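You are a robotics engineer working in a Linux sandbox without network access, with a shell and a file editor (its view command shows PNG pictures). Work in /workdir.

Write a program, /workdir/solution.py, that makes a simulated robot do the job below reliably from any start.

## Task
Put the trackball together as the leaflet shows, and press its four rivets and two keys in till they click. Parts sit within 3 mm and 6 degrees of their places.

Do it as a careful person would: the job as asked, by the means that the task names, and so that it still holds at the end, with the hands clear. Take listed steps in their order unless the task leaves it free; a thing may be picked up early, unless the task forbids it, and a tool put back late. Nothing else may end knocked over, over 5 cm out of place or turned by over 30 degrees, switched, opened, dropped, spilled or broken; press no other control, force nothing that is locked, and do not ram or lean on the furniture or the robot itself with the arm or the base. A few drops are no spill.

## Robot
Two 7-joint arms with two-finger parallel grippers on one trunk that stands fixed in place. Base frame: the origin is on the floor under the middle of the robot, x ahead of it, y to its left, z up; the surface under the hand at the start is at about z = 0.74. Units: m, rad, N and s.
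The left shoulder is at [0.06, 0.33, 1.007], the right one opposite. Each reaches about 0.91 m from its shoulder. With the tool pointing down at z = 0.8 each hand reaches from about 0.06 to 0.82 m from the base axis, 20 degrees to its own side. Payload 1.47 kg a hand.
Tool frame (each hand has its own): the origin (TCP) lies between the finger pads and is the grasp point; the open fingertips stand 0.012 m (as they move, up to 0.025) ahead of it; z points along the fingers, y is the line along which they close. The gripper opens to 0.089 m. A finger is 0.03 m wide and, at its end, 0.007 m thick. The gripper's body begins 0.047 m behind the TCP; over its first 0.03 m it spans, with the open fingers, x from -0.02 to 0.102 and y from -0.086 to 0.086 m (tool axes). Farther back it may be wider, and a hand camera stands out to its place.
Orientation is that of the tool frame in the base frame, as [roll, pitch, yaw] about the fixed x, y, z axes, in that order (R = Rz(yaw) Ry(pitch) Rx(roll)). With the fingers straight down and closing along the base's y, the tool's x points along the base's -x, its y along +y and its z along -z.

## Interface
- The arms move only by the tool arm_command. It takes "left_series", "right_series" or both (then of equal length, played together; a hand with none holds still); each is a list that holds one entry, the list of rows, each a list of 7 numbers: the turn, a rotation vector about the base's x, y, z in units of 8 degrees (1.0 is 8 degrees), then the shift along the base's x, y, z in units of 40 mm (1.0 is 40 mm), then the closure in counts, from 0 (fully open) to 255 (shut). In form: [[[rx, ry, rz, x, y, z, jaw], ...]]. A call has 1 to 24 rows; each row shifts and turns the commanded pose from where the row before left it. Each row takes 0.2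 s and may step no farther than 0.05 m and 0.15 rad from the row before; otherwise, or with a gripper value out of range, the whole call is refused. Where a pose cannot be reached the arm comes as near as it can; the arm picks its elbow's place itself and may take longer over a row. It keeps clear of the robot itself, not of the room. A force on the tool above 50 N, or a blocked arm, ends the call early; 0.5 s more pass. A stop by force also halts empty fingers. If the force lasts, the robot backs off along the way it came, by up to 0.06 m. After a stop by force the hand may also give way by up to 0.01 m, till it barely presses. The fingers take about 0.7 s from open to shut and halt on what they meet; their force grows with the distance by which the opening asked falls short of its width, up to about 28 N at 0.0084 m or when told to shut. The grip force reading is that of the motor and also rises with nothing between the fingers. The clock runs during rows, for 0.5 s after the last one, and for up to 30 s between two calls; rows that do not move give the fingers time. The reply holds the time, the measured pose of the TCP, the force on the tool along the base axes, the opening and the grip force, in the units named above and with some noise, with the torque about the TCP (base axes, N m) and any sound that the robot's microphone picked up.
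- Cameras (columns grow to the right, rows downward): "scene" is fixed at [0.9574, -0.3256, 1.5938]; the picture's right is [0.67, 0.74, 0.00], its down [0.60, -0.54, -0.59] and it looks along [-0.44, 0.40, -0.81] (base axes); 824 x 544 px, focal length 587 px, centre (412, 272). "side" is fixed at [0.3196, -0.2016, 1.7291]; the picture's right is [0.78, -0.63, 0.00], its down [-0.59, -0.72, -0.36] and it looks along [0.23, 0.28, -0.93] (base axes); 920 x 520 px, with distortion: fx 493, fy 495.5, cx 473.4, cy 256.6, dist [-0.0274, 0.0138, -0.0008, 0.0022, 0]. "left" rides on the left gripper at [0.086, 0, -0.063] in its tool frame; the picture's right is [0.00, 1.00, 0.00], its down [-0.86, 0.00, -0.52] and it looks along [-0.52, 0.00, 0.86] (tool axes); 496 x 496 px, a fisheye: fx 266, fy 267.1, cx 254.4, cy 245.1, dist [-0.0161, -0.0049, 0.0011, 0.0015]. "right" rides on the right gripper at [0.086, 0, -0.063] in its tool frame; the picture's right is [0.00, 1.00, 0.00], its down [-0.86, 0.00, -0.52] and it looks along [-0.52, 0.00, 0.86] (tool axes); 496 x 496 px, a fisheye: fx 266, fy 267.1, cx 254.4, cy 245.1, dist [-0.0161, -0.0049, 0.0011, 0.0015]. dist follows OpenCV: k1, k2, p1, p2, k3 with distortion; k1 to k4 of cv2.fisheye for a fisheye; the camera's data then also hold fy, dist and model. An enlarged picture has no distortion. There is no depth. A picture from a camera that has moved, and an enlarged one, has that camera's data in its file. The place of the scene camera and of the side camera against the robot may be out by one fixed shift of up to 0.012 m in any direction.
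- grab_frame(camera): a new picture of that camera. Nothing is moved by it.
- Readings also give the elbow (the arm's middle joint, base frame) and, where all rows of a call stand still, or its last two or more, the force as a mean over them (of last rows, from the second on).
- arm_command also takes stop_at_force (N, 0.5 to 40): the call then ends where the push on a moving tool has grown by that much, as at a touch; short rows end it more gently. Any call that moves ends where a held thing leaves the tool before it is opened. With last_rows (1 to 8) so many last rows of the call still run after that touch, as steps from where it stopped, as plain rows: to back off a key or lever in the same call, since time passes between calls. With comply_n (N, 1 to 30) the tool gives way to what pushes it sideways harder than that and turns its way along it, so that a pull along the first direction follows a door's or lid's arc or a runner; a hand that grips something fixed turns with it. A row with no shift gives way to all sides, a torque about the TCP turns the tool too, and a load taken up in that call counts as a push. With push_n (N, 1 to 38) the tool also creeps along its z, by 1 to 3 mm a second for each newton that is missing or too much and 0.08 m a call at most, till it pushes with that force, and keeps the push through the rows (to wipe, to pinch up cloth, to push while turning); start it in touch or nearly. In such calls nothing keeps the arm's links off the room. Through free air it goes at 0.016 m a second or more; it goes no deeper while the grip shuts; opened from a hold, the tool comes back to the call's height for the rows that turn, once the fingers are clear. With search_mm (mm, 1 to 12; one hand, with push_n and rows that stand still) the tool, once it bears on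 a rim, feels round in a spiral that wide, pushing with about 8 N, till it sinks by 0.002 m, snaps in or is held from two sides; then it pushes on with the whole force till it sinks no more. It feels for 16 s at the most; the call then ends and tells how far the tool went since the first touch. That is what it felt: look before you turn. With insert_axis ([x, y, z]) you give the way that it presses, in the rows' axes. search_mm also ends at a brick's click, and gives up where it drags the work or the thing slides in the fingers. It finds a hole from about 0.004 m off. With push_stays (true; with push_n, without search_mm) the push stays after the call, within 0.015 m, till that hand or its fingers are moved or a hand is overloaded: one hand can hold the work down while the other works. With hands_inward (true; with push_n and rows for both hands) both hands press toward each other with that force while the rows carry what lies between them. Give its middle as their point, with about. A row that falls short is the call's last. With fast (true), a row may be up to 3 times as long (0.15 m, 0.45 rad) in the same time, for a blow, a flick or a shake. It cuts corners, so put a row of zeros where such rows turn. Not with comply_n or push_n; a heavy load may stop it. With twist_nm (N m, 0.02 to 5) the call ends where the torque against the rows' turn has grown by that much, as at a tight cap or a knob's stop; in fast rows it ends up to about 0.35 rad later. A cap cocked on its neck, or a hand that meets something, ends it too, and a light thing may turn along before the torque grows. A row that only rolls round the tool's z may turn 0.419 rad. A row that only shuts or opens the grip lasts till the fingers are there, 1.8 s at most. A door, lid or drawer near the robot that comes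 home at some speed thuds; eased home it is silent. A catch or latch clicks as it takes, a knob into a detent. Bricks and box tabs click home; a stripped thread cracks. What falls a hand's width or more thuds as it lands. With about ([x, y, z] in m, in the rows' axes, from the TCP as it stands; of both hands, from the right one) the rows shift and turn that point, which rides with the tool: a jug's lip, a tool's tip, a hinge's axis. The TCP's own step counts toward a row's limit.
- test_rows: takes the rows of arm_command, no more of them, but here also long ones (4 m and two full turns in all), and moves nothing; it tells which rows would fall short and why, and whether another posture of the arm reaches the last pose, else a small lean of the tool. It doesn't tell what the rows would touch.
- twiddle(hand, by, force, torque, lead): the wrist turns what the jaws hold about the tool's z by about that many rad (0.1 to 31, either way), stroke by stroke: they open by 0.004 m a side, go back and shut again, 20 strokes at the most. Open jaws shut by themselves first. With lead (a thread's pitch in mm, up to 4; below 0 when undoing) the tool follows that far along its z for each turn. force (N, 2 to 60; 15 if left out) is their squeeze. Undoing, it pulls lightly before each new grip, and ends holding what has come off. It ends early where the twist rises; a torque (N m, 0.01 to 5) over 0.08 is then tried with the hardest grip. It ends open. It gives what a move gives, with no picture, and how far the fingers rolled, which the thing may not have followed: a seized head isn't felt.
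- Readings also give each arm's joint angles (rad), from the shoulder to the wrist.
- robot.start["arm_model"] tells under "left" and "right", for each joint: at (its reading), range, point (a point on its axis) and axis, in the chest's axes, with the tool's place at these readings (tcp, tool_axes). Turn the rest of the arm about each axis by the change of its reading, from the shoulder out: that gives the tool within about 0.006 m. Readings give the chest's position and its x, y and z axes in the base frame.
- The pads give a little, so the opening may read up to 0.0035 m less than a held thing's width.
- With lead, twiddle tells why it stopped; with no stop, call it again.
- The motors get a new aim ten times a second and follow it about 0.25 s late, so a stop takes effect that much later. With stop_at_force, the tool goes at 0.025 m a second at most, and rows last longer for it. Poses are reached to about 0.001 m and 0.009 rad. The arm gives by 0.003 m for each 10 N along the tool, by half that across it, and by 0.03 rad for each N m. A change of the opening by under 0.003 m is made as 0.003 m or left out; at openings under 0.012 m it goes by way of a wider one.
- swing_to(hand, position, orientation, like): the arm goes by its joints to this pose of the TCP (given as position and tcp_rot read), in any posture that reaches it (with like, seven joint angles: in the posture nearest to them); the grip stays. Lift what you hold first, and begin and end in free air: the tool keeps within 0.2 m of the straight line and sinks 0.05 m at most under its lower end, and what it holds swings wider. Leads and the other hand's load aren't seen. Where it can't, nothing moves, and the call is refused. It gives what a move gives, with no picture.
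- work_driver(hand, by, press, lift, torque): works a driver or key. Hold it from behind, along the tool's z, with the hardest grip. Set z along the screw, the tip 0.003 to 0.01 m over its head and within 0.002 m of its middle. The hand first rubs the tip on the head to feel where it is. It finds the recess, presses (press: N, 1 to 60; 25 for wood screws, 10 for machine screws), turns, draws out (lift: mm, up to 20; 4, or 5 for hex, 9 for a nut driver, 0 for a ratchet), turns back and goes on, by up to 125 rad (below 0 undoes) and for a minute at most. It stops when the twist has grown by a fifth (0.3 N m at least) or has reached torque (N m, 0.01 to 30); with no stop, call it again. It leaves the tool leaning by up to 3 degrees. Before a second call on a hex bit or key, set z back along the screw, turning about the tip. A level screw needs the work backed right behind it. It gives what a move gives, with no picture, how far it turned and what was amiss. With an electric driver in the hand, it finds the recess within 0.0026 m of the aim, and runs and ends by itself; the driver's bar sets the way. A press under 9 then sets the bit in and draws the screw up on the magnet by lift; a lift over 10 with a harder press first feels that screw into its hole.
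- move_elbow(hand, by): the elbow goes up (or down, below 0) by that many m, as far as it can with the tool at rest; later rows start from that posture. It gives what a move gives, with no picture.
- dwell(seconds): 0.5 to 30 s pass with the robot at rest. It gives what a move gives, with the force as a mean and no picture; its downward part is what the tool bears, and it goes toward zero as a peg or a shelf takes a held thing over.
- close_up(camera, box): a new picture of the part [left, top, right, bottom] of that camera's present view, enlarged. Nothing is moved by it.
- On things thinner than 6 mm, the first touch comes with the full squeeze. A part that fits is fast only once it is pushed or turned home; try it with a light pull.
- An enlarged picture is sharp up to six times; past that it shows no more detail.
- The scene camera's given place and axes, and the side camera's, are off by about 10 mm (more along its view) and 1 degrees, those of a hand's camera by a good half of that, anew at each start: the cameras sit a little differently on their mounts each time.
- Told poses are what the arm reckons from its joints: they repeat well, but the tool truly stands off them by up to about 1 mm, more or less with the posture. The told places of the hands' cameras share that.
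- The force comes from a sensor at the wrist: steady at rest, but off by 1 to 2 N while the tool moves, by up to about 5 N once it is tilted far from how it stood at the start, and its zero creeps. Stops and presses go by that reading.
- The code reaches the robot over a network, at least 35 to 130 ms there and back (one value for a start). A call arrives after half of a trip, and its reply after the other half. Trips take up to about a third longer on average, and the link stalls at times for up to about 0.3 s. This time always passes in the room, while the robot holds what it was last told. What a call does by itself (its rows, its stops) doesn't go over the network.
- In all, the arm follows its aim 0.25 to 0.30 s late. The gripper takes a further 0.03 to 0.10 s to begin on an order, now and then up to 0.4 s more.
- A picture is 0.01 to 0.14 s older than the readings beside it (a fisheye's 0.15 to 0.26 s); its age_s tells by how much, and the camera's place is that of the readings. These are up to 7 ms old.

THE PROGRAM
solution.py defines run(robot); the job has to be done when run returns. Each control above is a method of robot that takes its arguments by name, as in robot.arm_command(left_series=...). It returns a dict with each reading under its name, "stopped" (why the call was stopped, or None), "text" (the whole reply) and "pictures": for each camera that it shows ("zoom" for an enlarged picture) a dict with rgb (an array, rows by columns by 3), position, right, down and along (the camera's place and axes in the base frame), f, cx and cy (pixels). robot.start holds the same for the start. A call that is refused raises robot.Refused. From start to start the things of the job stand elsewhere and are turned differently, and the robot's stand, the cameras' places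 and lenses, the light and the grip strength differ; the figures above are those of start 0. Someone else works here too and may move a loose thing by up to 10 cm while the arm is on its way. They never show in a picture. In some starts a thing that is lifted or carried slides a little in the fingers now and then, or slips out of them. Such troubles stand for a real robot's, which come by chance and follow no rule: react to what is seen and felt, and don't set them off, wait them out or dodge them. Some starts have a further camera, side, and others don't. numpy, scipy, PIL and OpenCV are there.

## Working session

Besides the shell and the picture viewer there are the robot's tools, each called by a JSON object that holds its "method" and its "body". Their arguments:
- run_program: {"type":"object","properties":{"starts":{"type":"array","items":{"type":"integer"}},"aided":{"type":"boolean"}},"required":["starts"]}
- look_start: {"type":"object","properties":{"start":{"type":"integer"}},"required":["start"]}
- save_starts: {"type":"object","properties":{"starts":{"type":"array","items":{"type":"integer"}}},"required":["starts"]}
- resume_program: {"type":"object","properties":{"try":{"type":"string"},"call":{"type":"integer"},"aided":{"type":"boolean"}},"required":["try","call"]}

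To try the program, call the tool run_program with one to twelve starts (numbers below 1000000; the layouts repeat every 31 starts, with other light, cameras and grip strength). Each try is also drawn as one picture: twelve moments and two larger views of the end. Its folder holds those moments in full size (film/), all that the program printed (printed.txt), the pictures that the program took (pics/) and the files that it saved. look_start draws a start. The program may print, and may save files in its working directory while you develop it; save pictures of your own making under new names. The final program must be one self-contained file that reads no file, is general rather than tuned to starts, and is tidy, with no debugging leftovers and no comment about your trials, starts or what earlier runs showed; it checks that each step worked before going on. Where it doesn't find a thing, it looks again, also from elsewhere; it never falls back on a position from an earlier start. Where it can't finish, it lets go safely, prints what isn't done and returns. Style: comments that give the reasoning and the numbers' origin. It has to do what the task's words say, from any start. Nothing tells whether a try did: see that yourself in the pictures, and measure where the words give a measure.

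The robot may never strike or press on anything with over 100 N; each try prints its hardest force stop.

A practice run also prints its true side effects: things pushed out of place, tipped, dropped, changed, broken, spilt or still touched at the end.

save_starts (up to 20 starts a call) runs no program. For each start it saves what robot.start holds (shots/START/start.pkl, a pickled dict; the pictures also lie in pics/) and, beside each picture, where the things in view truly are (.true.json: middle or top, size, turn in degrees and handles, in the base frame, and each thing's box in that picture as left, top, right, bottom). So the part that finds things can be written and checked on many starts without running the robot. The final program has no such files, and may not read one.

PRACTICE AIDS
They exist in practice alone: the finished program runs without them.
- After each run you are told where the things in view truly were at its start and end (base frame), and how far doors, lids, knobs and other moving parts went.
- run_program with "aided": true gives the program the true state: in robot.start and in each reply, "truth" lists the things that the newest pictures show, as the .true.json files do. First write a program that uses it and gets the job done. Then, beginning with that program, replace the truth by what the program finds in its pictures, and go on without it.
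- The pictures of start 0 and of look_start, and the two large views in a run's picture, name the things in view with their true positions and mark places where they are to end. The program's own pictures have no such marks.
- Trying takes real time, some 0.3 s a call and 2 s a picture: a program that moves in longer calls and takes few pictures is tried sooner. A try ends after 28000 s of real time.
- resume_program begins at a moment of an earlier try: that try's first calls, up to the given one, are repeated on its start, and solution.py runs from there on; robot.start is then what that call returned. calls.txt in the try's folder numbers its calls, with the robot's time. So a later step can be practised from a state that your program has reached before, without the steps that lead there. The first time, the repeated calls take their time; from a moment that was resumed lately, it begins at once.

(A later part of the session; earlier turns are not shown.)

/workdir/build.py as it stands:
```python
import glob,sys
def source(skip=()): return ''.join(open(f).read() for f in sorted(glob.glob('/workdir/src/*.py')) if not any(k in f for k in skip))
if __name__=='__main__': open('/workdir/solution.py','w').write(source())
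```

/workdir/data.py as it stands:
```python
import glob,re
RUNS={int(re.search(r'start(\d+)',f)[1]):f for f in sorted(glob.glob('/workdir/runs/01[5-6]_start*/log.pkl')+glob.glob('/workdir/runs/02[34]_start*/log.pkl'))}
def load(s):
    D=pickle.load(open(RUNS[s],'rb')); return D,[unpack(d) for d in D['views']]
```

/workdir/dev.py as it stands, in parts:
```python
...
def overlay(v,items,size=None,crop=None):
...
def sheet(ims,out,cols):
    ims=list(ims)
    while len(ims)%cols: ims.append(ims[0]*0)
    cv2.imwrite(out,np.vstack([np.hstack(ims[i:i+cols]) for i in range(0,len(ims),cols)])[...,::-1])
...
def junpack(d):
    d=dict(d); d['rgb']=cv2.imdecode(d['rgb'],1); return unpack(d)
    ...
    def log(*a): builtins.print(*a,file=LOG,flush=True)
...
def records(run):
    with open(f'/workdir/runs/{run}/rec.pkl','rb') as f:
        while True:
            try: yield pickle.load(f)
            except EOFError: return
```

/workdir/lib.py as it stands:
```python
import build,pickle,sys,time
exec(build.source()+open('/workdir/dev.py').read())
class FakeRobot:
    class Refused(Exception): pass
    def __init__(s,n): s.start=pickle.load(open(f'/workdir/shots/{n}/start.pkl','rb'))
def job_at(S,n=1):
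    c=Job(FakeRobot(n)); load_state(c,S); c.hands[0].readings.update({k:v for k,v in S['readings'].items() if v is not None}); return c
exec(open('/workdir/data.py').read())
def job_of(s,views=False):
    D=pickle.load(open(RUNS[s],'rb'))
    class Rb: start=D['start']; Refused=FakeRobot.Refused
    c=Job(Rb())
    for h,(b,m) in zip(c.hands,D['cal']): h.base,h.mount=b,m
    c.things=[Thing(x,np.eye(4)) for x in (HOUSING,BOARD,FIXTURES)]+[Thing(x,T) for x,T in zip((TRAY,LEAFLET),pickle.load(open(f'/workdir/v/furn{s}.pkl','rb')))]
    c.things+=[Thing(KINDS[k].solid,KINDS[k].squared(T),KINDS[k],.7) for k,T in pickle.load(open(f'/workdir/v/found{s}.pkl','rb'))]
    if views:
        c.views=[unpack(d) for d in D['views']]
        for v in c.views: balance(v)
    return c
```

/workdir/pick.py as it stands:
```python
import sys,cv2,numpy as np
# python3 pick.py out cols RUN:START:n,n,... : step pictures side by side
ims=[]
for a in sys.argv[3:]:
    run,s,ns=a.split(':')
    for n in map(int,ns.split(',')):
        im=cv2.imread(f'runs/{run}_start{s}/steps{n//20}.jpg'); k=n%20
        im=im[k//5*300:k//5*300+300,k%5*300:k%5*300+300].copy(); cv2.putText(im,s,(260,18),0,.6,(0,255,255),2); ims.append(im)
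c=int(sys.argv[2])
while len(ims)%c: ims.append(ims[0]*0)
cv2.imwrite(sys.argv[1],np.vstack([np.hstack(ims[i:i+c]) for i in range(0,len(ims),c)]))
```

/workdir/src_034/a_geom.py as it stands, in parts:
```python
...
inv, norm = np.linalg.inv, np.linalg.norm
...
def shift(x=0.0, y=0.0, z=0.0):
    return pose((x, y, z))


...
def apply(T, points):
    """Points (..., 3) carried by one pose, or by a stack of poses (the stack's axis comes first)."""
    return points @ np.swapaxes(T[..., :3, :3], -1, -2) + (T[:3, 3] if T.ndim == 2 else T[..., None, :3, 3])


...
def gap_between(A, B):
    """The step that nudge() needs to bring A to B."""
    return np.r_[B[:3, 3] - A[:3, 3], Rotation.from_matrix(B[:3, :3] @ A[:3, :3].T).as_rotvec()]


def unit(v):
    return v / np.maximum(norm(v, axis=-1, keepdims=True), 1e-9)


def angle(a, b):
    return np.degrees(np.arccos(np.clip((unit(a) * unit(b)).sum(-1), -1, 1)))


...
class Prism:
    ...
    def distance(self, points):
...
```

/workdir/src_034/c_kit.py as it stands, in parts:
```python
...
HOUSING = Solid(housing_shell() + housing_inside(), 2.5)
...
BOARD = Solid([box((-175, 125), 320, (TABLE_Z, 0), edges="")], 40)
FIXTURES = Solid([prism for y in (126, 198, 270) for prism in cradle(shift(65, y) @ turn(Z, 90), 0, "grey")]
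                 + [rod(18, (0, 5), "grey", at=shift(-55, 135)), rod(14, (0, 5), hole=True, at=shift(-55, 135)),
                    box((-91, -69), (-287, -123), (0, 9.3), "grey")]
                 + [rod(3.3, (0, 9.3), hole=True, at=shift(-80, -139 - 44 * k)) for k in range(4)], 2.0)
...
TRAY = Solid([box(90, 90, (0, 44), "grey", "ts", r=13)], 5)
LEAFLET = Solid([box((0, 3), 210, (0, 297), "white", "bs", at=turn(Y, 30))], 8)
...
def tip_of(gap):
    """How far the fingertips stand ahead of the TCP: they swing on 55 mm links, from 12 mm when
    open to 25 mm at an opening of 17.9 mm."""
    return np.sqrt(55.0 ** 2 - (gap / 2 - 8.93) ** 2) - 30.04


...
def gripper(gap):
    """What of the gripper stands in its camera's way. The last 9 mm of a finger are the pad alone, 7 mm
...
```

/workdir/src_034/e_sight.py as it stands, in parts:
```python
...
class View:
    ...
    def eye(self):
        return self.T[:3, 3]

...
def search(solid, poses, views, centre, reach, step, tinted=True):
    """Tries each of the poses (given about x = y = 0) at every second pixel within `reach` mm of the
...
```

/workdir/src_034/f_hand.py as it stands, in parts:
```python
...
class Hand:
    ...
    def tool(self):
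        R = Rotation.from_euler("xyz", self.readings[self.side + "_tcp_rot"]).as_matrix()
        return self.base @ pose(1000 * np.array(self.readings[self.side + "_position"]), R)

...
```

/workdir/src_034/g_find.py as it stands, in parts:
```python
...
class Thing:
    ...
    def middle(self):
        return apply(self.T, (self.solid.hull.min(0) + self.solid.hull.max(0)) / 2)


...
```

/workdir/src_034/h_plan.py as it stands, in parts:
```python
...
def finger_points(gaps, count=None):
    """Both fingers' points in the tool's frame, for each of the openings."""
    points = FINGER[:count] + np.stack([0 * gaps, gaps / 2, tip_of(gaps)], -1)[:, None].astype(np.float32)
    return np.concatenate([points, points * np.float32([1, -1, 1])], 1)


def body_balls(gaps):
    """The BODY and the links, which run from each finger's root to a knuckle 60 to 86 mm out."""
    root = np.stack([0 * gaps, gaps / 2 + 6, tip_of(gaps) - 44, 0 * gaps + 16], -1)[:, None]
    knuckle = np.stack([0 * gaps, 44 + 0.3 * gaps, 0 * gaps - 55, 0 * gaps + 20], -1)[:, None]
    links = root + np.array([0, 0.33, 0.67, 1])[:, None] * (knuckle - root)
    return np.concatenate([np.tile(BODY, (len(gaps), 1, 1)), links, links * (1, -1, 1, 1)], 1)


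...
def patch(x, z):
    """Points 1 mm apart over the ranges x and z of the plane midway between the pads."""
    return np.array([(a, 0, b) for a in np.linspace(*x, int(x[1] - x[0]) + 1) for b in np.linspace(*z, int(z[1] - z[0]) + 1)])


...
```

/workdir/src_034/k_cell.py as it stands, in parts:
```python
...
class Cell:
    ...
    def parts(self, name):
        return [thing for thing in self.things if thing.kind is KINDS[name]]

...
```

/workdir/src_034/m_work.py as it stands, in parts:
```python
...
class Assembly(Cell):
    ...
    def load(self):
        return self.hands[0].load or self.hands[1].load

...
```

```bash
cd /workdir && sed -n '/== 11 rivet 0/,/== 13 key 0/p' runs/034_start62/log.txt | grep -v "audit\|register\|^Step\|REFUSED" | cut -c1-200 | sed '/== 9 rivet/,$d'
```

```text
== 11 rivet 0 t 684 call 418 cpu 144 MB 485
    [425] 6.0 FORCE tip [-111.7, -269.9, 17.6] gap 18.8
  took rivet [-116.0, -268.2, 7.4] right 14.0 gap 18.8 lean 50 cost 8.5 match 0.82 of 0.77 off [0.2, 0.2, 0.0] pic 33 the hand met something on its way down
  stock 4 gone [] new key[-17,-329,6]0.66/21
== 11 rivet 1 t 747 call 438 cpu 187 MB 485
    [445] 6.0 FORCE tip [-105.5, -274.0, 22.1] gap 18.8
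  took rivet [-116.0, -268.2, 7.4] right 14.0 gap 18.8 lean 50 cost 10.0 match 0.82 of 0.77 off [0.6, 0.2, -0.0] pic 34 the hand met something on its way down
  stock 4 gone [] new 
== 11 rivet 2 t 809 call 458 cpu 229 MB 485
    [465] 6.0 FORCE tip [-107.4, -272.9, 21.8] gap 18.4
  took rivet [-116.0, -268.2, 7.4] right 14.0 gap 18.4 lean 50 cost 11.5 match 0.83 of 0.77 off [0.3, 0.2, 0.0] pic 35 the hand met something on its way down
  stock 4 gone [] new 
== 11 rivet 3 t 873 call 478 cpu 273 MB 485
    [485] 6.0 FORCE tip [-107.1, -272.7, 22.0] gap 18.8
  took rivet [-116.0, -268.2, 7.4] right 14.0 gap 18.8 lean 50 cost 13.0 match 0.82 of 0.77 off [0.4, 0.3, 0.0] pic 36 the hand met something on its way down
  stock 4 gone [] new 
== 11 rivet 4 t 940 call 498 cpu 314 MB 485
    [505] 6.0 FORCE tip [-105.5, -272.7, 22.0] gap 18.8
  took rivet [-116.0, -268.2, 7.4] right 14.0 gap 18.8 lean 50 cost 14.5 match 0.83 of 0.77 off [0.6, 0.1, -0.0] pic 37 the hand met something on its way down
  stock 4 gone [] new 
== 11 rivet 5 t 1001 call 518 cpu 357 MB 485
    [525] 6.0 FORCE tip [-113.0, -268.8, 16.1] gap 18.4
  took rivet [-116.0, -268.2, 7.4] right 14.0 gap 18.4 lean 50 cost 16.0 match 0.83 of 0.77 off [0.7, 0.3, -0.0] pic 38 the hand met something on its way down
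  stock 4 gone [] new 
== 11 rivet 6 t 1063 call 538 cpu 397 MB 485
    [545] 6.0 FORCE tip [-106.3, -272.3, 22.2] gap 18.8
  took rivet [-116.0, -268.2, 7.4] right 14.0 gap 18.8 lean 50 cost 17.5 match 0.82 of 0.77 off [0.3, 0.2, 0.0] pic 39 the hand met something on its way down
  stock 4 gone [] new 
== 11 rivet 7 t 1100 call 558 cpu 403 MB 485
  took rivet [-116.0, -268.2, 7.4] right 14.0 gap 13.6 lean 50 cost 19.0 match 0.82 of 0.77 off [0.8, 0.3, 0.0] pic 40 
  held [0.6, -1.2, 0.0, 0.1, -0.7, -0.0] 0.91 pic 41
  feel True 3 drop 7.0 lean 39 | -0.4,0.6,12.4~ -0.5,0.5,11.5 !0.4,0.4,7.4~
== 12 rivet 0 t 1151 call 589 cpu 410 MB 485
  took rivet [-115.3, -110.0, 7.2] right 14.0 gap 13.6 lean 10 cost 3.1 match 0.85 of 0.78 off [0.3, 0.3, -0.0] pic 43 
    [603] 4.0 FORCE tip [-146.6, -58.0, 3.7] gap 13.6
  laid down [-144.3, -61.2, 5.5] lean 7 
== 12 rivet 1 t 1202 call 605 cpu 432 MB 485
  took rivet [-144.3, -61.3, 5.5] left 14.0 gap 0.0 lean 63 cost 8.0 match 0.87 of 0.78 off [-0.1, 0.1, -0.0] pic 44 the rivet is not rightly in the fingers
  stock 4 gone [] new riv[-132,-71,8]0.74/90
== 12 rivet 2 t 1249 call 631 cpu 436 MB 485
  took rivet [-131.9, -71.2, 7.6] right 14.0 gap 13.6 lean 0 cost 2.7 match 0.86 of 0.74 off [0.1, 0.0, -0.0] pic 45 
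  laid down [-144.3, -46.2, 5.5] lean 17 
== 12 rivet 3 t 1305 call 647 cpu 459 MB 485
  took rivet [-144.3, -46.3, 5.5] left 14.0 gap 0.0 lean 63 cost 9.3 match 0.87 of 0.74 off [0.5, -0.4, -0.0] pic 46 the rivet is not rightly in the fingers
  stock 4 gone [] new riv[-142,-51,6]0.68/72
== 12 rivet 4 t 1369 call 673 cpu 481 MB 485
    [684]  the held thing left the tool; the commanded pose is now the measured o tip [-146.3, -37.4, 116.3] gap 0.0
  took rivet [-142.1, -50.9, 5.6] left 14.0 gap 0.0 lean 12 cost 6.9 match 0.88 of 0.68 off [1.7, -0.3, 0.0] pic 47 the rivet is not rightly in the fingers
  stock 4 gone [] new riv[-142,-50,6]0.75/72
== 12 rivet 5 t 1440 call 700 cpu 502 MB 485
  took rivet [-142.3, -49.6, 6.1] left 14.0 gap 13.2 lean 12 cost 7.5 match 0.87 of 0.75 off [1.6, -0.0, 0.0] pic 48 
  held [-0.4, 0.1, 1.2, -0.0, -0.3, -0.0] 0.92 pic 49
    [717] HEARD thud tip [63.5, 61.5, 88.8]
  feel False 1 drop 7.0 lean 60 | 0.3,0.2,37.1~
  stock 4 gone [] new riv[144,33,2]0.70/180
== 12 rivet 6 t 1513 call 734 cpu 524 MB 485
  took rivet [144.1, 32.9, 2.0] left 5.9 gap 6.0 lean 33 cost 7.6 match 0.88 of 0.7 off [0.3, 0.0, -0.0] pic 50 
  laid down [-145.4, 16.4, 6.9] lean 60 
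== 12 rivet 7 t 1576 call 752 cpu 580 MB 485
  took rivet [-145.4, 16.5, 6.9] right 14.0 gap 0.0 lean 10 cost 3.5 match 0.86 of 0.7 off [-0.1, -0.9, -0.0] pic 51 the rivet is not rightly in the fingers
  stock 4 gone [] new riv[-127,-41,6]0.70/72
== 12 rivet 8 t 1629 call 778 cpu 586 MB 485
  took rivet [-126.8, -41.2, 5.6] right 14.0 gap 13.6 lean 8 cost 4.3 match 0.85 of 0.7 off [-1.1, 0.5, 0.0] pic 52 
    [793] 4.0 FORCE tip [-150.3, -22.3, 5.9] gap 13.6
  laid down [-144.3, -31.2, 5.5] lean 7 
== 12 rivet 9 t 1669 call 795 cpu 592 MB 485
  took rivet [-144.3, -31.3, 5.5] left 14.0 gap 13.6 lean 63 cost 10.9 match 0.87 of 0.7 off [-0.0, -0.5, -0.0] pic 53 
    [808] HEARD thud tip [-111.3, -25.5, 140.9]
  stock 4 gone [] new riv[-138,-115,6]0.76/72
== 12 rivet 10 t 1719 call 823 cpu 597 MB 485
  took rivet [-137.9, -114.7, 6.2] left 14.0 gap 13.6 lean 12 cost 8.9 match 0.88 of 0.76 off [2.2, 0.2, 0.0] pic 54 
  held [0.1, 0.7, 0.4, 0.1, 0.0, -0.1] 0.92 pic 55
  feel True 2 drop 3.0 lean 60 | 0.4,-0.1,12.6~ -1.3,-0.1,2.3
```

```bash
cd /workdir && cat > t44.py <<'E'
from lib import *
R=list(records('034_start62'))
k=[k for k,r in enumerate(R) if r['tag']=='stock' and r['call']>450][0]; r=R[k]; c=job_at(r['state'])
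for t in c.things: 
    if t.kind and t.seat is None: print(t.kind.name,t.middle.round(),round(t.quality,2),angle(t.T[:3,2],Z).round())
tk=R[k-1]; print(tk['tag'],tk['tool'].round(2)); c2=job_at(tk['state']); h=c2.hands[1]; print(h.tool.round(2),h.joints,h.readings['right_ft_force'])
V=[junpack(v) for v in r['views']]
sheet([overlay(v,[(t.solid,t.T) for t in c.things if t.kind and t.seat is None]+[(gripper(18.5),h.tool)],500,(np.array([-90,-285,0.]),110)) for v in V[:3]],'v/p.jpg',3)
E
python3 t44.py; head -1 runs/034_start62/log.txt | cut -c1-500
```

```text
rivet [-115. -110.    7.] 0.78 90.0
rivet [-116. -268.    7.] 0.77 90.0
key [ -92. -355.    0.] 0.63 1.0
key [ -17. -329.    6.] 0.66 21.0
take [[  -0.56    0.49   -0.67  -98.27]
 [   0.31    0.87    0.37 -278.02]
 [   0.77    0.     -0.64   29.77]
 [   0.      0.      0.      1.  ]]
[[  -0.57    0.49   -0.65  -89.17]
 [   0.32    0.87    0.38 -283.44]
 [   0.76    0.01   -0.66   38.49]
 [   0.      0.      0.      1.  ]] [-0.15  0.9   0.07  1.32  0.28  1.71 -2.78] [0.0, 0.3, -0.4]
  stock 8 gone [] new bal[8,125,29]0.78/0 cov[19,-170,17]0.86/0 swi[-212,-36,0]0.79/1 swi[145,283,0]0.76/1 enc[-124,90,10]0.70/7 enc[-11,239,10]0.70/7 sen[-132,306,16]0.75/0 sen[-68,318,17]0.73/0 riv[-138,-353,-4]0.80/73 riv[-104,-315,8]0.79/90 riv[-115,-110,7]0.78/90 riv[-116,-268,7]0.77/90 idl[-218,186,-2]0.72/0 key[-92,-355,0]0.63/1
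```

View /workdir/v/p.jpg

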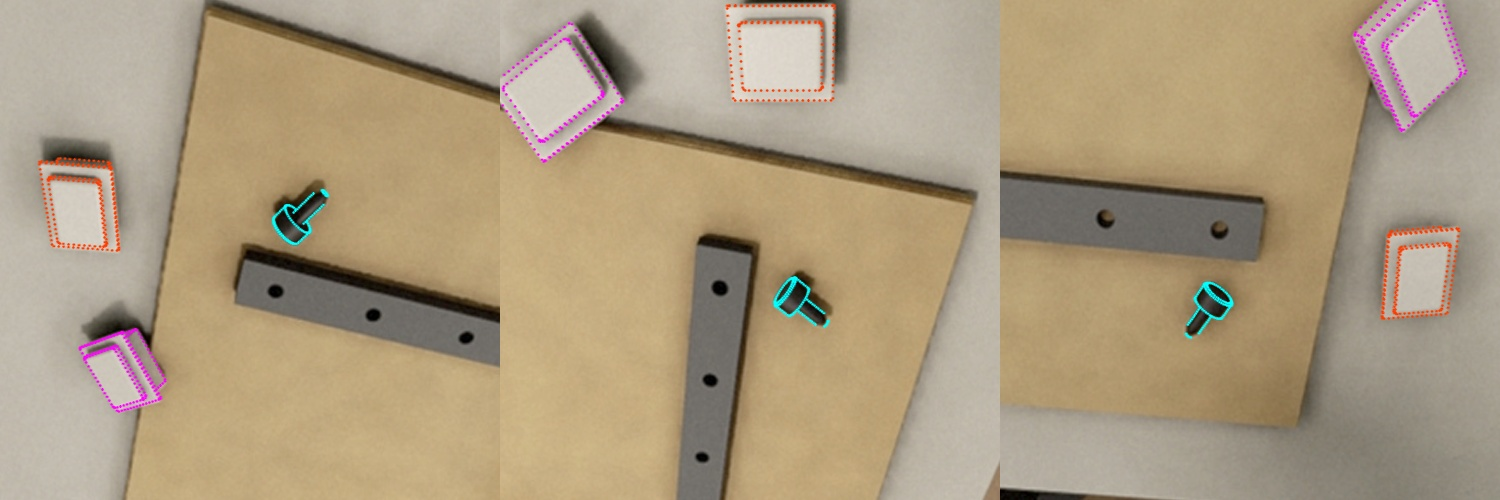

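```bash
cd /workdir && cat > t45.py <<'E'
from lib import *
import glob,re
NAMES={id(HOUSING):'housing',id(BOARD):'board',id(FIXTURES):'fixt',id(TRAY):'tray',id(LEAFLET):'leaf'}
for run in sorted(glob.glob('runs/034_*')+glob.glob('runs/029_*')):
    L=[l for l in open(run+'/log.txt') if l.startswith('  took')]
    if not any('met something' in l for l in L): continue
    takes=[r for r in records(run[5:]) if r['tag']=='take']
    for l,r in zip(L,takes):
        if 'met something' not in l: continue
        c=job_at(r['state']); h=c.hands[r['side']=='right']; T=h.tool
        P=apply(T,finger_points(np.array([h.gap]))[0]); B=body_balls(np.array([h.gap]))[0]; out=[]
        for t in c.things:
            d=t.solid.distance(apply(inv(t.T),P)); db=t.solid.distance(apply(inv(t.T)@T,B[:,:3]))-B[:,3]
            out.append((round(float(d.min()),1),t.kind.name if t.kind else NAMES[id(t.solid)],P[d.argmin()].round().tolist()))
            out.append((round(float(db.min()),1),'BODY '+(t.kind.name if t.kind else NAMES[id(t.solid)]),int(db.argmin())))
        out.append((round(float(P[:,2].min()+10),1),'table',0))
        print(run[5:],r['call'],r['part'][0],r['side'],'to go',apply(inv(T),r['tool'][:3,3]).round(1),'lean',round(angle(T[:3,2],-Z)),sorted(out)[:2])
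E
python3 t45.py; grep -n "FIXTURES\|^TRAY\|^BOARD \|^BOARD=" -A3 src/c_kit.py | head -30
```

```text
029_start47 438 cover right to go [-0.8  0.2  2.6] lean 20 [(1.8, 'cover', [85.0, -247.0, 30.0]), (27.4, 'BODY cover', 14)]
034_start57 222 sensor left to go [0.4 0.5 6. ] lean 30 [(-0.1, 'board', [55.0, 320.0, -0.0]), (2.1, 'sensor', [89.0, 321.0, 1.0])]
034_start57 242 sensor left to go [-0.1 -0.4  5.7] lean 30 [(0.0, 'board', [90.0, 320.0, 0.0]), (2.3, 'sensor', [63.0, 322.0, 1.0])]
034_start58 205 sensor left to go [-2.2 -0.3  2.6] lean 59 [(1.6, 'sensor', [53.0, 154.0, 6.0]), (3.5, 'fixt', [57.0, 149.0, 14.0])]
034_start58 225 sensor left to go [-0.5 -0.2 13.2] lean 59 [(2.0, 'fixt', [53.0, 180.0, 17.0]), (6.2, 'sensor', [53.0, 164.0, 10.0])]
034_start58 245 sensor left to go [-0.9  0.  34. ] lean 59 [(3.6, 'fixt', [57.0, 183.0, 19.0]), (18.4, 'BODY fixt', 10)]
034_start58 794 key right to go [-0.9  0.7 15.1] lean 1 [(5.8, 'key', [-127.0, -190.0, 21.0]), (20.3, 'board', [-127.0, -142.0, 20.0])]
034_start60 160 idler left to go [-0.8  0.   1.6] lean 41 [(1.8, 'idler', [116.0, 37.0, 8.0]), (3.4, 'board', [108.0, 35.0, 3.0])]
034_start62 425 rivet right to go [-1.1 -0.5  5.2] lean 49 [(1.1, 'fixt', [-92.0, -262.0, 9.0]), (2.3, 'rivet', [-110.0, -282.0, 9.0])]
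034_start62 445 rivet right to go [ 0.3  0.2 13.7] lean 49 [(1.6, 'fixt', [-91.0, -268.0, 11.0]), (8.6, 'rivet', [-106.0, -284.0, 17.0])]
034_start62 465 rivet right to go [-0.8 -0.1 11.8] lean 49 [(1.1, 'fixt', [-91.0, -263.0, 10.0]), (6.9, 'rivet', [-107.0, -284.0, 15.0])]
034_start62 485 rivet right to go [-0.9 -0.2 12.1] lean 49 [(1.5, 'fixt', [-90.0, -263.0, 11.0]), (7.1, 'rivet', [-108.0, -283.0, 17.0])]
034_start62 505 rivet right to go [ 0.1 -1.1 13.1] lean 49 [(1.4, 'fixt', [-91.0, -266.0, 11.0]), (7.4, 'rivet', [-106.0, -283.0, 17.0])]
034_start62 525 rivet right to go [-1.1 -1.   2.9] lean 49 [(1.0, 'fixt', [-92.0, -262.0, 9.0]), (1.3, 'rivet', [-111.0, -280.0, 8.0])]
034_start62 545 rivet right to go [-0.7 -1.  12.6] lean 49 [(1.5, 'fixt', [-90.0, -263.0, 11.0]), (7.1, 'rivet', [-107.0, -283.0, 17.0])]
034_start64 142 idler right to go [-1.3  1.6  5.5] lean 1 [(0.6, 'idler', [-200.0, 69.0, 4.0]), (6.2, 'board', [-180.0, 110.0, 4.0])]
034_start76 450 rivet right to go [-1.1  1.3  1.9] lean 50 [(1.3, 'rivet', [-97.0, -215.0, 8.0]), (2.3, 'fixt', [-93.0, -221.0, 11.0])]
93:BOARD = Solid([box((-175, 125), 320, (TABLE_Z, 0), edges="")], 40)
94:FIXTURES = Solid([prism for y in (126, 198, 270) for prism in cradle(shift(65, y) @ turn(Z, 90), 0, "grey")]
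95-                 + [rod(18, (0, 5), "grey", at=shift(-55, 135)), rod(14, (0, 5), hole=True, at=shift(-55, 135)),
96-                    box((-91, -69), (-287, -123), (0, 9.3), "grey")]
97-                 + [rod(3.3, (0, 9.3), hole=True, at=shift(-80, -139 - 44 * k)) for k in range(4)], 2.0)
--
99:TRAY = Solid([box(90, 90, (0, 44), "grey", "ts", r=13)], 5)
100-LEAFLET = Solid([box((0, 3), 210, (0, 297), "white", "bs", at=turn(Y, 30))], 8)
101-
102-PAD_HALF, PAD_LENGTH, PAD_CORNER = 15.5, 38.0, 4.0
```

```bash
cd /workdir && cat > t46.py <<'E'
from lib import *
import glob,re
rows=[]
for run in sorted(glob.glob('runs/034_*')+glob.glob('runs/029_*')):
    LL=open(run+'/log.txt').read().split('\n'); idx=[i for i,l in enumerate(LL) if l.startswith('  took')]
    takes=[r for r in records(run[5:]) if r['tag']=='take']
    for i,r in zip(idx,takes):
        l=LL[i]
        if 'met something' in l or 'not where' in l: continue
        j=i+1
        while j<len(LL) and not LL[j].startswith('=='): j+=1
        rest=' '.join(LL[i:j]); w=float(re.search(r'(left|right) ([\d.]+) gap',l).group(2)); gap=float(re.search(r'gap ([\d.]+)',l).group(1))
        res='PICK' if 'not rightly' in l else 'LOST' if ('left the tool' in rest or 'not rightly' in rest or 'thud' in rest) else 'ok'
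        held=re.search(r'held (\[.*?\])',rest)
        rows.append(dict(run=run[5:],kind=r['part'][0],T=r['part'][1],tool=r['tool'],side=r['side'],w=w,gap=gap,res=res,call=r['call'],off=eval(re.search(r'off (\[.*?\])',l).group(1)),held=held and eval(held.group(1)),q=r['state']['readings'][r['side']+'_joint angles']))
pickle.dump(rows,open('v/takes.pkl','wb'))
E
python3 t46.py; cat > t47.py <<'E'
from lib import *
import collections
rows=pickle.load(open('v/takes.pkl','rb'))
C=collections.Counter((r['kind'],r['w'],r['res']) for r in rows)
for k in sorted({(r['kind'],r['w']) for r in rows}): print(k,[C[(*k,x)] for x in ('ok','PICK','LOST')],end='; ')
print()
D=collections.defaultdict(list)
for r in rows:
    if r['kind']=='rivet' and r['w']==14:
        P=apply(inv(r['tool'])@r['T'],patch((0,0),(3.5,11))); ins=np.minimum(tip_of(14.)-P[:,2],15-abs(P[:,0]))
        D[round(ins.max()),round(max(ins.min(),0))].append(r['res'])
for k in sorted(D): print(k,dict(collections.Counter(D[k])))
for r in rows:
    if r['res']!='ok': print(r['run'][:3],r['run'][-2:],r['call'],r['kind'],r['w'],r['side'],r['res'],r['gap'],r['T'][:3,3].round(),'tilt',round(angle(r['T'][:3,2],Z)),'lean',round(angle(r['tool'][:3,2],-Z)),r['off'][:2])
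E
python3 t47.py
```

```text
('ball', 57.0) [22, 0, 0]; ('cover', 29.8) [21, 1, 0]; ('cover', 40.5) [1, 0, 0]; ('cover', 48.0) [1, 0, 0]; ('cover', 54.9) [1, 0, 0]; ('encoder', 26.0) [4, 0, 0]; ('encoder', 41.1) [49, 4, 1]; ('idler', 16.0) [1, 1, 0]; ('idler', 34.2) [25, 1, 0]; ('key', 28.0) [40, 1, 1]; ('key', 36.0) [7, 0, 0]; ('rivet', 5.9) [8, 0, 0]; ('rivet', 14.0) [129, 7, 4]; ('rivet', 23.0) [9, 0, 0]; ('sensor', 5.6) [2, 0, 1]; ('sensor', 10.0) [2, 0, 1]; ('sensor', 22.0) [52, 0, 0]; ('switch', 12.0) [47, 0, 1]; ('switch', 16.0) [0, 1, 0]; ('switch', 20.0) [21, 0, 1]; 
(3, 0) {'ok': 30, 'LOST': 2}
(3, 1) {'ok': 17, 'PICK': 1}
(3, 2) {'ok': 4, 'PICK': 1}
(4, 0) {'ok': 48, 'PICK': 3, 'LOST': 1}
(4, 1) {'ok': 4}
(4, 2) {'ok': 3}
(4, 3) {'ok': 1}
(5, 0) {'ok': 20, 'PICK': 2, 'LOST': 1}
(7, 0) {'ok': 2}
029 46 221 sensor 5.6 left LOST 5.6 [-114.  196.   11.] tilt 90 lean 60 [-0.2, -0.1]
029 46 493 rivet 14.0 right LOST 13.6 [-144.  -31.    7.] tilt 90 lean 60 [-0.0, -0.5]
029 46 654 rivet 14.0 left LOST 14.1 [-69.  -1.  64.] tilt 90 lean 61 [-0.1, 0.2]
029 47 83 encoder 41.1 left LOST 40.8 [-119.  286.   10.] tilt 173 lean 7 [0.5, 0.1]
029 47 176 encoder 41.1 left PICK 11.5 [37. 51. 18.] tilt 7 lean 45 [-0.7, -1.1]
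029 49 113 encoder 41.1 left PICK 32.5 [154. 294.   0.] tilt 173 lean 31 [-0.7, 0.4]
029 49 189 idler 34.2 left PICK 0.0 [ 14. 146.   8.] tilt 1 lean 15 [-0.2, 0.2]
029 49 324 sensor 10.0 left LOST 10.5 [ 87. 337.   1.] tilt 90 lean 19 [-0.2, 0.4]
029 49 416 switch 12.0 left LOST 12.1 [-45. 210.  11.] tilt 0 lean 0 [-0.0, -0.3]
029 49 821 key 28.0 left LOST 27.9 [-127. -212.   10.] tilt 0 lean 0 [0.7, -0.0]
029 53 113 encoder 41.1 left PICK 11.6 [113.  34.  10.] tilt 7 lean 17 [0.1, -0.6]
029 53 387 rivet 14.0 right PICK 0.0 [-139. -243.    7.] tilt 90 lean 60 [1.6, -0.9]
029 54 379 cover 29.8 right PICK 0.0 [  30. -205.    0.] tilt 0 lean 20 [-0.5, 0.1]
034 55 84 encoder 41.1 left PICK 0.0 [129. 203.   6.] tilt 8 lean 17 [-0.7, 0.4]
034 56 447 rivet 14.0 right PICK 0.0 [   4. -211.    7.] tilt 90 lean 0 [-0.4, 0.7]
034 57 678 rivet 14.0 left PICK 0.0 [-144.  -31.    6.] tilt 73 lean 63 [0.6, -0.3]
034 59 549 key 28.0 left PICK 0.0 [-139. -165.   10.] tilt 1 lean 1 [0.5, -0.1]
034 60 183 idler 16.0 left PICK 0.0 [131.  36.   4.] tilt 21 lean 41 [0.6, -0.2]
034 61 284 switch 16.0 left PICK 0.0 [145.  48.  -4.] tilt 90 lean 30 [-0.1, -0.1]
034 61 423 switch 20.0 right LOST 19.9 [-123.  195.    6.] tilt 89 lean 59 [-1.5, -0.7]
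034 62 615 rivet 14.0 left PICK 0.0 [-144.  -61.    6.] tilt 73 lean 63 [-0.1, 0.1]
034 62 657 rivet 14.0 left PICK 0.0 [-144.  -46.    6.] tilt 73 lean 63 [0.5, -0.4]
034 62 684 rivet 14.0 left PICK 0.0 [-142.  -51.    6.] tilt 72 lean 12 [1.7, -0.3]
034 62 711 rivet 14.0 left LOST 13.2 [-142.  -50.    6.] tilt 72 lean 12 [1.6, -0.0]
034 62 762 rivet 14.0 right PICK 0.0 [-145.   16.    7.] tilt 90 lean 10 [-0.1, -0.9]
034 62 807 rivet 14.0 left LOST 13.6 [-144.  -31.    6.] tilt 73 lean 63 [-0.0, -0.5]
```

```bash
cd /workdir && sed -n 604,618p runs/034_start62/calls.txt | cut -c1-100; cat > t48.py <<'E'
from lib import *
rows=pickle.load(open('v/takes.pkl','rb'))
for r in rows:
    if r['kind']=='rivet' and r['w']==14 and angle(r['tool'][:3,2],-Z)>55:
        P=apply(inv(r['tool'])@r['T'],patch((0,0),(3.5,11))); low=apply(r['tool'],finger_points(np.array([14.]))[0])[:,2].min()
        print(r['run'][:3],r['run'][-2:],r['side'][0],r['res'],r['T'][:3,3].round(1),round(angle(r['T'][:3,2],Z)),round(angle(r['tool'][:3,2],-Z)),'depth %.1f edge %.1f low %.1f'%((tip_of(14.)-P[:,2]).max(),15-abs(P[-1,0]),low),r['gap'],r['held'] and r['held'][:3],r['held'] and r['held'][4])
E
python3 t48.py | sort -k3,3 -k8,8
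```

```text
604 1200.3 s arm_command
605 1201.7 s arm_command
606 1206.8 s arm_command
607 1208.8 s swing_to
608 1212.9 s swing_to
609 1214.1 s arm_command
610 1215.3 s arm_command
611 1217.5 s arm_command
612 1218.6 s dwell
613 1218.7 s close_up
614 1221.8 s arm_command
615 1222.8 s arm_command
616 1224.1 s arm_command
617 1225.3 s arm_command
618 1226.9 s arm_command
029 43 l ok [   6.3 -149.3    6.9] 90 60 depth 5.0 edge 3.7 low 1.3 13.6 [-0.3, -0.5, -0.4] -0.7
029 44 l ok [-143.8  -15.7    5.5] 73 63 depth 5.0 edge 4.6 low 2.4 13.7 [-1.1, 0.2, -1.4] -0.6
029 46 l ok [-144.3  -31.2    5.5] 73 63 depth 5.0 edge 4.6 low 2.4 13.6 [-1.3, 1.1, -0.8] -0.1
029 47 l ok [-144.   -76.     5.5] 73 63 depth 5.0 edge 4.6 low 2.4 13.5 [-1.1, 0.8, -0.7] -0.8
029 50 l ok [-143.8  -30.7    5.5] 73 63 depth 5.0 edge 4.6 low 2.4 13.6 [-1.0, 1.3, -2.4] -0.6
029 51 l ok [-144.3  -91.2    5.5] 73 63 depth 5.0 edge 4.6 low 2.4 14.0 [-1.4, -0.5, -1.1] -0.5
029 52 l ok [-144.3  -61.2    5.5] 73 63 depth 5.0 edge 4.6 low 2.4 13.6 [-0.5, 0.1, -1.0] -0.5
034 56 l ok [-144.3   -1.2    5.5] 73 63 depth 5.0 edge 4.6 low 2.4 13.7 [-0.8, 0.9, -1.6] -0.6
034 57 l PICK [-144.3  -31.2    5.5] 73 63 depth 5.0 edge 4.6 low 2.4 0.0 None None
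034 59 l ok [-144.3  -76.2    5.5] 73 63 depth 5.0 edge 4.6 low 2.4 13.5 [-0.4, 0.7, -0.3] 1.0
034 62 l LOST [-144.3  -31.2    5.5] 73 63 depth 5.0 edge 4.6 low 2.4 13.6 None None
034 62 l PICK [-144.3  -46.2    5.5] 73 63 depth 3.5 edge 4.7 low 3.0 0.0 None None
034 62 l PICK [-144.3  -61.2    5.5] 73 63 depth 5.0 edge 4.6 low 2.4 0.0 None None
034 63 l ok [-144.3  -91.2    5.5] 73 63 depth 5.0 edge 4.6 low 2.4 13.5 [-0.6, -0.9, -0.1] -0.6
034 64 l ok [-144.3  -61.2    5.5] 73 63 depth 5.0 edge 4.6 low 2.4 13.7 [-0.0, 0.4, -0.1] -0.6
034 65 l ok [-144.3  -76.2    5.5] 73 63 depth 5.0 edge 4.6 low 2.4 13.7 [-1.3, -0.9, -0.3] -0.6
029 46 l LOST [-68.7  -0.7  63.8] 90 61 depth 3.5 edge 4.2 low 54.9 14.1 [-1.3, -0.6, 0.5] -1.3
029 54 l ok [-143.7  -89.3    6.9] 90 60 depth 3.5 edge 4.2 low 1.6 13.7 [-0.6, -0.0, -1.4] -0.8
034 58 l ok [-122.3  -87.     7.2] 90 60 depth 3.5 edge 4.2 low 1.8 13.7 [-0.8, 2.4, -1.8] 0.0
034 59 l ok [-118.  -311.7    6.9] 90 60 depth 3.5 edge 4.2 low 1.6 13.5 [-0.7, 0.2, -0.9] -1.0
034 63 l ok [-143.5  -60.     6.9] 90 60 depth 3.5 edge 4.2 low 1.6 13.5 [-0.2, -0.7, -0.3] -1.0
034 65 l ok [-144.6  -58.6    6.9] 90 60 depth 3.5 edge 4.2 low 1.6 14.0 [-0.7, 0.5, -0.4] -0.5
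029 49 l ok [-127.4 -297.3    7. ] 90 60 depth 3.5 edge 4.2 low 1.6 13.6 [-0.3, 0.4, -0.3] -1.4
029 44 r ok [  28.  -306.5    6.7] 89 59 depth 3.5 edge 4.2 low 1.4 13.7 [0.1, -0.3, 0.1] -0.7
034 57 r ok [  30.1 -308.9    7. ] 89 59 depth 3.5 edge 4.2 low 1.8 14.1 [1.6, -1.0, -0.2] -0.8
034 59 r ok [ -37.8 -303.4    7. ] 90 60 depth 3.5 edge 4.2 low 1.7 13.5 [0.2, 0.1, 0.1] -1.3
029 43 r ok [   6.5 -104.6    7.2] 90 60 depth 5.0 edge 3.7 low 1.6 13.6 [0.0, -0.0, 0.0] -1.1
029 52 r ok [  -5.  -304.3    7.2] 89 59 depth 3.5 edge 4.2 low 2.0 14.0 [1.1, 0.6, 0.4] -0.6
034 55 r ok [ -51.9 -305.7    7.2] 90 60 depth 3.5 edge 4.2 low 1.9 13.6 [1.5, -0.2, 0.8] -0.7
029 47 r ok [  72.2 -104.5    7.3] 90 60 depth 3.5 edge 4.2 low 2.0 13.5 [0.7, -0.5, 0.5] -0.6
034 64 r ok [ -61.7 -317.2    7.7] 89 59 depth 3.5 edge 4.2 low 2.4 13.7 [0.3, -0.0, 0.7] -3.0
029 51 r ok [ -81.  -349.6   -2.3] 90 60 depth 5.0 edge 3.7 low -7.9 13.7 [0.9, 0.6, 0.6] -0.4
034 64 r ok [ -33.5 -346.2   -3.3] 73 63 depth 5.0 edge 4.6 low -6.4 14.0 [0.4, 0.4, 0.5] -0.8
034 60 r ok [ -61.3 -346.8   -4.1] 73 63 depth 5.0 edge 4.6 low -7.2 13.6 [0.7, -0.9, 0.1] -0.2
034 55 r ok [-138.8 -135.2    5.4] 72 62 depth 5.0 edge 4.6 low 2.3 13.6 [1.4, 0.1, 0.4] 1.2
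034 64 r ok [-103.8 -356.5   -3.4] 72 62 depth 5.0 edge 4.6 low -6.5 14.0 [0.0, 0.2, 0.1] -0.8
029 43 r ok [-143.6  -89.6    5.5] 73 63 depth 5.0 edge 4.6 low 2.4 13.6 [0.2, -1.1, -0.4] 0.1
029 47 r ok [-143.8  -60.7    5.5] 73 63 depth 5.0 edge 4.6 low 2.4 13.5 [2.1, 0.4, -0.4] 14.0
029 48 r ok [-143.8  -60.7    5.5] 73 63 depth 5.0 edge 4.6 low 2.4 13.5 [-0.4, 0.2, -0.5] -0.2
034 56 r ok [-144.    -1.     5.5] 73 63 depth 5.0 edge 4.6 low 2.4 13.7 [0.4, 0.4, 0.2] -0.5
034 60 r ok [-144.3  -73.8    5.5] 73 63 depth 5.0 edge 4.6 low 2.4 13.6 [-0.0, -1.6, 0.5] 2.2
029 50 r ok [-124.1 -189.9    6.8] 89 59 depth 3.5 edge 4.2 low 1.6 13.6 [1.0, -0.1, 0.8] -1.9
029 54 r ok [-126.8 -249.3    6.8] 89 59 depth 3.5 edge 4.2 low 1.5 13.7 [0.2, -0.5, 0.2] -0.8
034 55 r ok [-118.7 -313.1    7.4] 89 59 depth 3.5 edge 4.2 low 2.1 13.6 [1.0, 0.5, 0.1] -1.4
034 57 r ok [-108.8  -95.6    7.2] 89 59 depth 3.5 edge 4.2 low 1.9 13.4 [1.1, 0.3, 0.7] -1.4
034 63 r ok [-143.9  -73.7    7.6] 89 59 depth 5.0 edge 3.7 low 2.0 13.5 [0.8, -0.0, 0.4] 0.6
029 46 r LOST [-144.3  -31.3    6.9] 90 60 depth 3.5 edge 4.2 low 1.6 13.6 [1.6, 0.2, 1.1] -4.0
029 53 r PICK [-138.9 -243.4    7.4] 90 60 depth 3.5 edge 4.2 low 2.0 0.0 None None
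034 55 r ok [-123.9 -105.2    7.1] 90 60 depth 3.5 edge 4.2 low 1.7 13.6 [0.6, -1.7, 0.5] -1.6
034 59 r ok [-143.9  -58.9    6.9] 90 60 depth 3.5 edge 4.2 low 1.6 13.5 [0.2, 0.7, -0.4] -6.8
034 65 r ok [-124.8 -112.2    7.4] 90 60 depth 3.5 edge 4.2 low 2.0 13.7 [-0.1, -0.2, -0.2] -1.1
```

```bash
cd /workdir && cat > t49.py <<'E'
from lib import *
rows=pickle.load(open('v/takes.pkl','rb'))
for r in rows:
    if r['res']=='PICK':
        for x in records(r['run']):
            if x['tag']=='take' and x['call']==r['call']:
                c=job_at(x['state']); h=c.hands[r['side']=='right']; aim=shift(*r['off'])@r['tool']
                print(r['run'],r['call'],r['kind'],r['w'],'gap',r['gap'],'tool-aim in tool axes',apply(inv(aim),h.tool[:3,3]).round(1),'rot',np.degrees(gap_between(aim,h.tool)[3:]).round(1))
H=np.array([r['held'] for r in rows if r['held']]); print(np.percentile(np.abs(H[:,1]),[50,75,90,95,99]))
E
python3 t49.py
```

```text
029_start47 176 encoder 41.1 gap 11.5 tool-aim in tool axes [-2.3  4.7 -6.3] rot [-0.7 -0.6 -0.8]
029_start49 113 encoder 41.1 gap 32.5 tool-aim in tool axes [  71.1   17.6 -123.5] rot [-0.4  0.2  0.4]
029_start49 189 idler 34.2 gap 0.0 tool-aim in tool axes [ -35.5   -2.1 -134.8] rot [ 0.2 -0.5  0.3]
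029_start53 113 encoder 41.1 gap 11.6 tool-aim in tool axes [ -36.2  -18.4 -135.4] rot [ 0.5  0.  -0. ]
029_start53 387 rivet 14.0 gap 0.0 tool-aim in tool axes [116.1  -0.  -67.9] rot [ 0.5 -0.  -0.4]
029_start54 379 cover 29.8 gap 0.0 tool-aim in tool axes [ -41.    -0.  -111.3] rot [0.1 0.1 0.1]
034_start55 84 encoder 41.1 gap 0.0 tool-aim in tool axes [ 21.1  11.3 -79.7] rot [ 0.1 -0.  -0.2]
034_start56 447 rivet 14.0 gap 0.0 tool-aim in tool axes [  -0.3   -0.7 -120.6] rot [-0.1 -0.2  1. ]
034_start57 678 rivet 14.0 gap 0.0 tool-aim in tool axes [-0.4 -0.2  0.7] rot [-0.3  0.7 -2.4]
034_start59 549 key 28.0 gap 0.0 tool-aim in tool axes [ 1.3 -0.3 -0.1] rot [1.9 1.7 0.4]
034_start60 183 idler 16.0 gap 0.0 tool-aim in tool axes [ 0.1  0.2 -1.5] rot [ 0.3 -0.2  0.1]
034_start61 284 switch 16.0 gap 0.0 tool-aim in tool axes [-0.1  0.1 -0.6] rot [0.4 0.1 0.4]
034_start62 615 rivet 14.0 gap 0.0 tool-aim in tool axes [0.2 0.4 0. ] rot [-0.3  0.2  0.3]
034_start62 657 rivet 14.0 gap 0.0 tool-aim in tool axes [ 0.  -0.7 -0.1] rot [-0.5 -0.   0.2]
034_start62 684 rivet 14.0 gap 0.0 tool-aim in tool axes [ -22.5    0.4 -108.7] rot [-0.3 -0.3 -0.4]
034_start62 762 rivet 14.0 gap 0.0 tool-aim in tool axes [ 0.4 -0.8  0. ] rot [-0.2 -0.3  2.9]
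[0.4 0.8 1.2 1.5 2. ]
```

```bash
cd /workdir && cat > t49.py <<'E'
from lib import *
rows=pickle.load(open('v/takes.pkl','rb'))
for r in rows:
    if r['res']=='PICK' and r['run'][:3]=='034':
        R=list(records(r['run'])); k=[k for k,x in enumerate(R) if x['tag']=='take' and x['call']==r['call']][0]
        x=[x for x in R[k:] if x['tag']=='stock'][0]; pre=job_at(x['pre']); c=job_at(x['state'])
        new=[t for t in c.parts(r['kind']) if all(norm(t.middle-u.middle)>1 for u in pre.parts(r['kind']))]
        a=unit(r['tool'][:3,0]*(1,1,0))*-1 if r['tool'][2,2]<-.99 else unit(r['tool'][:3,2]*(1,1,0)); M=np.array([a,np.cross(Z,a),Z])
        print(r['run'],r['call'],r['kind'],'lean',round(angle(r['tool'][:3,2],-Z)),'axis before',(M@r['T'][:3,2]).round(2),[((M@(t.T[:3,3]-r['T'][:3,3])).round(1),(M@t.T[:3,2]).round(2)) for t in new])
E
python3 t49.py; python3 pick.py v/p.jpg 5 034:62:44,46,47,51,53; grep -B2 -A3 "not rightly" runs/034_start59/log.txt | cut -c1-200;  grep -A2 "not where" runs/034_start59/log.txt | cut -c1-200
```

```text
034_start55 84 encoder lean 17 axis before [-0.07  0.12  0.99] [(array([1.5, 0.6, 0.3]), array([-0.06,  0.12,  0.99]))]
034_start56 447 rivet lean 0 axis before [-1.  0.  0.] [(array([-3. , -0.8, -0.2]), array([-1.  , -0.02,  0.01]))]
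034_start57 678 rivet lean 63 axis before [-0.96 -0.    0.3 ] [(array([ 4. ,  6.9, -0. ]), array([0.73, 0.61, 0.31]))]
034_start59 549 key lean 1 axis before [-0.01 -0.02  1.  ] [(array([ 68.7, -62.8,   0.8]), array([-0.02,  0.01,  1.  ]))]
034_start60 183 idler lean 41 axis before [ 0.33 -0.12  0.94] [(array([ 7.9, -3.1, -5.5]), array([-0.  ,  0.01,  1.  ]))]
034_start61 284 switch lean 30 axis before [0.01 1.   0.  ] [(array([ 27.4, -35.9,   0. ]), array([ 0.01,  1.  , -0.01]))]
034_start62 615 rivet lean 63 axis before [-0.96 -0.    0.3 ] [(array([14.8,  5.7,  2.1]), array([ 0.75, -0.66,  0.  ]))]
034_start62 657 rivet lean 63 axis before [-0.96 -0.    0.3 ] [(array([ 5.1, -0.4,  0.1]), array([-0.95,  0.05,  0.31]))]
034_start62 684 rivet lean 12 axis before [-0.95 -0.02  0.31] [(array([-1.3,  0.4,  0.5]), array([-0.95,  0.08,  0.3 ]))]
034_start62 762 rivet lean 10 axis before [-1.  0.  0.] [(array([-60.6,  -3.1,  -1.4]), array([-0.79, -0.53,  0.31]))]
    [539] 22 FORCE tip [62.2, 62.0, 63.7] gap 0.0
== 13 key 0 t 1003 call 540 cpu 216 MB 491
  took key [-139.1, -165.0, 9.8] left 28 gap 0.0 lean 1 cost 1.9 match 0.75 of 0.68 off [0.5, -0.1, 0.0] pic 41 the key is not rightly in the fingers
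Step 14, put in the key: the key is not rightly in the fingers.
  stock 4 gone [] new key[-142,-72,11]0.68/1
== 13 key 1 t 1049 call 565 cpu 221 MB 491
  took key [-141.9, -72.0, 10.5] left 28 gap 27.9 lean 1 cost 2.0 match 0.74 of 0.68 off [0.7, -0.2, 0.0] pic 42 
  took key [-97.0, -368.5, -0.6] right 28 gap 32.4 lean 1 cost 1.9 match 0.63 of 0.63 off [-0.2, 0.3, 0.0] pic 45 the key is not where it was
Step 15, put in the key: the key is not where it was.
  stock 4 gone [] new key[-97,-368,0]0.64/0
== 14 key 1 t 1136 call 617 cpu 232 MB 491
```

View /workdir/v/p.jpg

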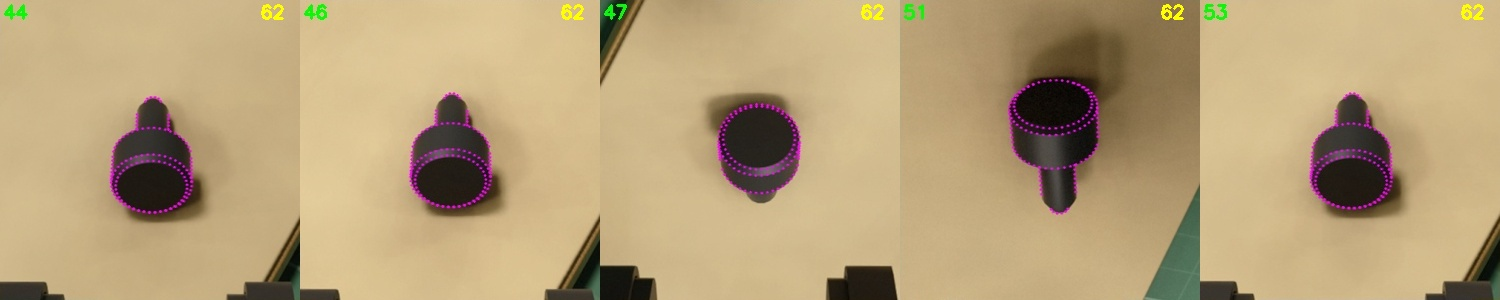

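```bash
cd /workdir && sed -n '/^def cradle/,/^$/p' src/c_kit.py; cat > t44.py <<'E'
from lib import *
R=list(records('034_start58'))
k=[k for k,r in enumerate(R) if r['tag']=='stock' and r['call']>230][0]; r=R[k]; c=job_at(r['state'])
V=[junpack(v) for v in r['views']]
sheet([overlay(v,[(FIXTURES,np.eye(4))],400,(np.array([65,198,8.]),32)) for v in V[:4]],'v/p.jpg',4)
for tk in R[k-4:k+3]:
    if tk['tag']=='take':
        h=job_at(tk['state']).hands[0]; T=h.tool; print(tk['call'],T[:3].round(2).tolist(),h.gap)
E
python3 t44.py; grep -A12 "== 4 sensor 0" runs/034_start58/log.txt | cut -c1-190
```

```text
def cradle(at, base, colour):
    """Two seats for a roller's bearings, each a pedestal between two cheeks and an end wall."""
    prisms = []
    for a in (-1, 1):
        prisms += [box((17.5 * a, 20 * a), 10.7, (base, base + 12.5), colour, at=at),
                   box((11 * a, 17.5 * a), 8.5, (base, base + 8.4), colour, "t", at=at)]
        prisms += [box((11 * a, 17.5 * a), (8.5 * b, 10.7 * b), (base, base + 15.3), colour, at=at) for b in (-1, 1)]
    return prisms

205 [[0.01, -1.0, 0.02, 40.26], [-0.51, -0.02, -0.86, 168.46], [0.86, 0.0, -0.51, 29.63]] 25.5
225 [[0.02, -1.0, 0.01, 40.22], [-0.51, -0.02, -0.86, 178.46], [0.86, 0.01, -0.51, 33.63]] 26.0
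245 [[0.01, -1.0, 0.01, 40.16], [-0.51, -0.02, -0.86, 196.15], [0.86, 0.01, -0.51, 44.53]] 26.0
== 4 sensor 0 t 309 call 198 cpu 77 MB 481
    [205] 6.0 FORCE tip [40.7, 147.1, 16.9] gap 25.5
  took sensor [40.8, 143.0, 7.1] left 22.0 gap 25.5 lean 60 cost 10.9 match 0.84 of 0.65 off [-0.5, -1.8, 0.1] pic 12 the hand met something on its way down
Step 5, put in the sensor: the hand met something on its way down.
  stock 4 gone [] new 
== 4 sensor 1 t 358 call 218 cpu 92 MB 481
    [225] 6.0 FORCE tip [40.4, 157.1, 20.9] gap 26.0
  took sensor [40.8, 143.0, 7.1] left 22.0 gap 26.0 lean 60 cost 12.4 match 0.84 of 0.65 off [-0.6, -1.9, 0.1] pic 13 the hand met something on its way down
Step 5, put in the sensor: the hand met something on its way down.
  stock 4 gone [] new 
== 4 sensor 2 t 403 call 238 cpu 107 MB 512
    [245] 6.0 FORCE tip [40.5, 174.8, 31.9] gap 26.0
  took sensor [40.8, 143.0, 7.1] left 22.0 gap 26.0 lean 60 cost 13.9 match 0.86 of 0.65 off [-0.6, -2.1, 0.1] pic 14 the hand met something on its way down
```

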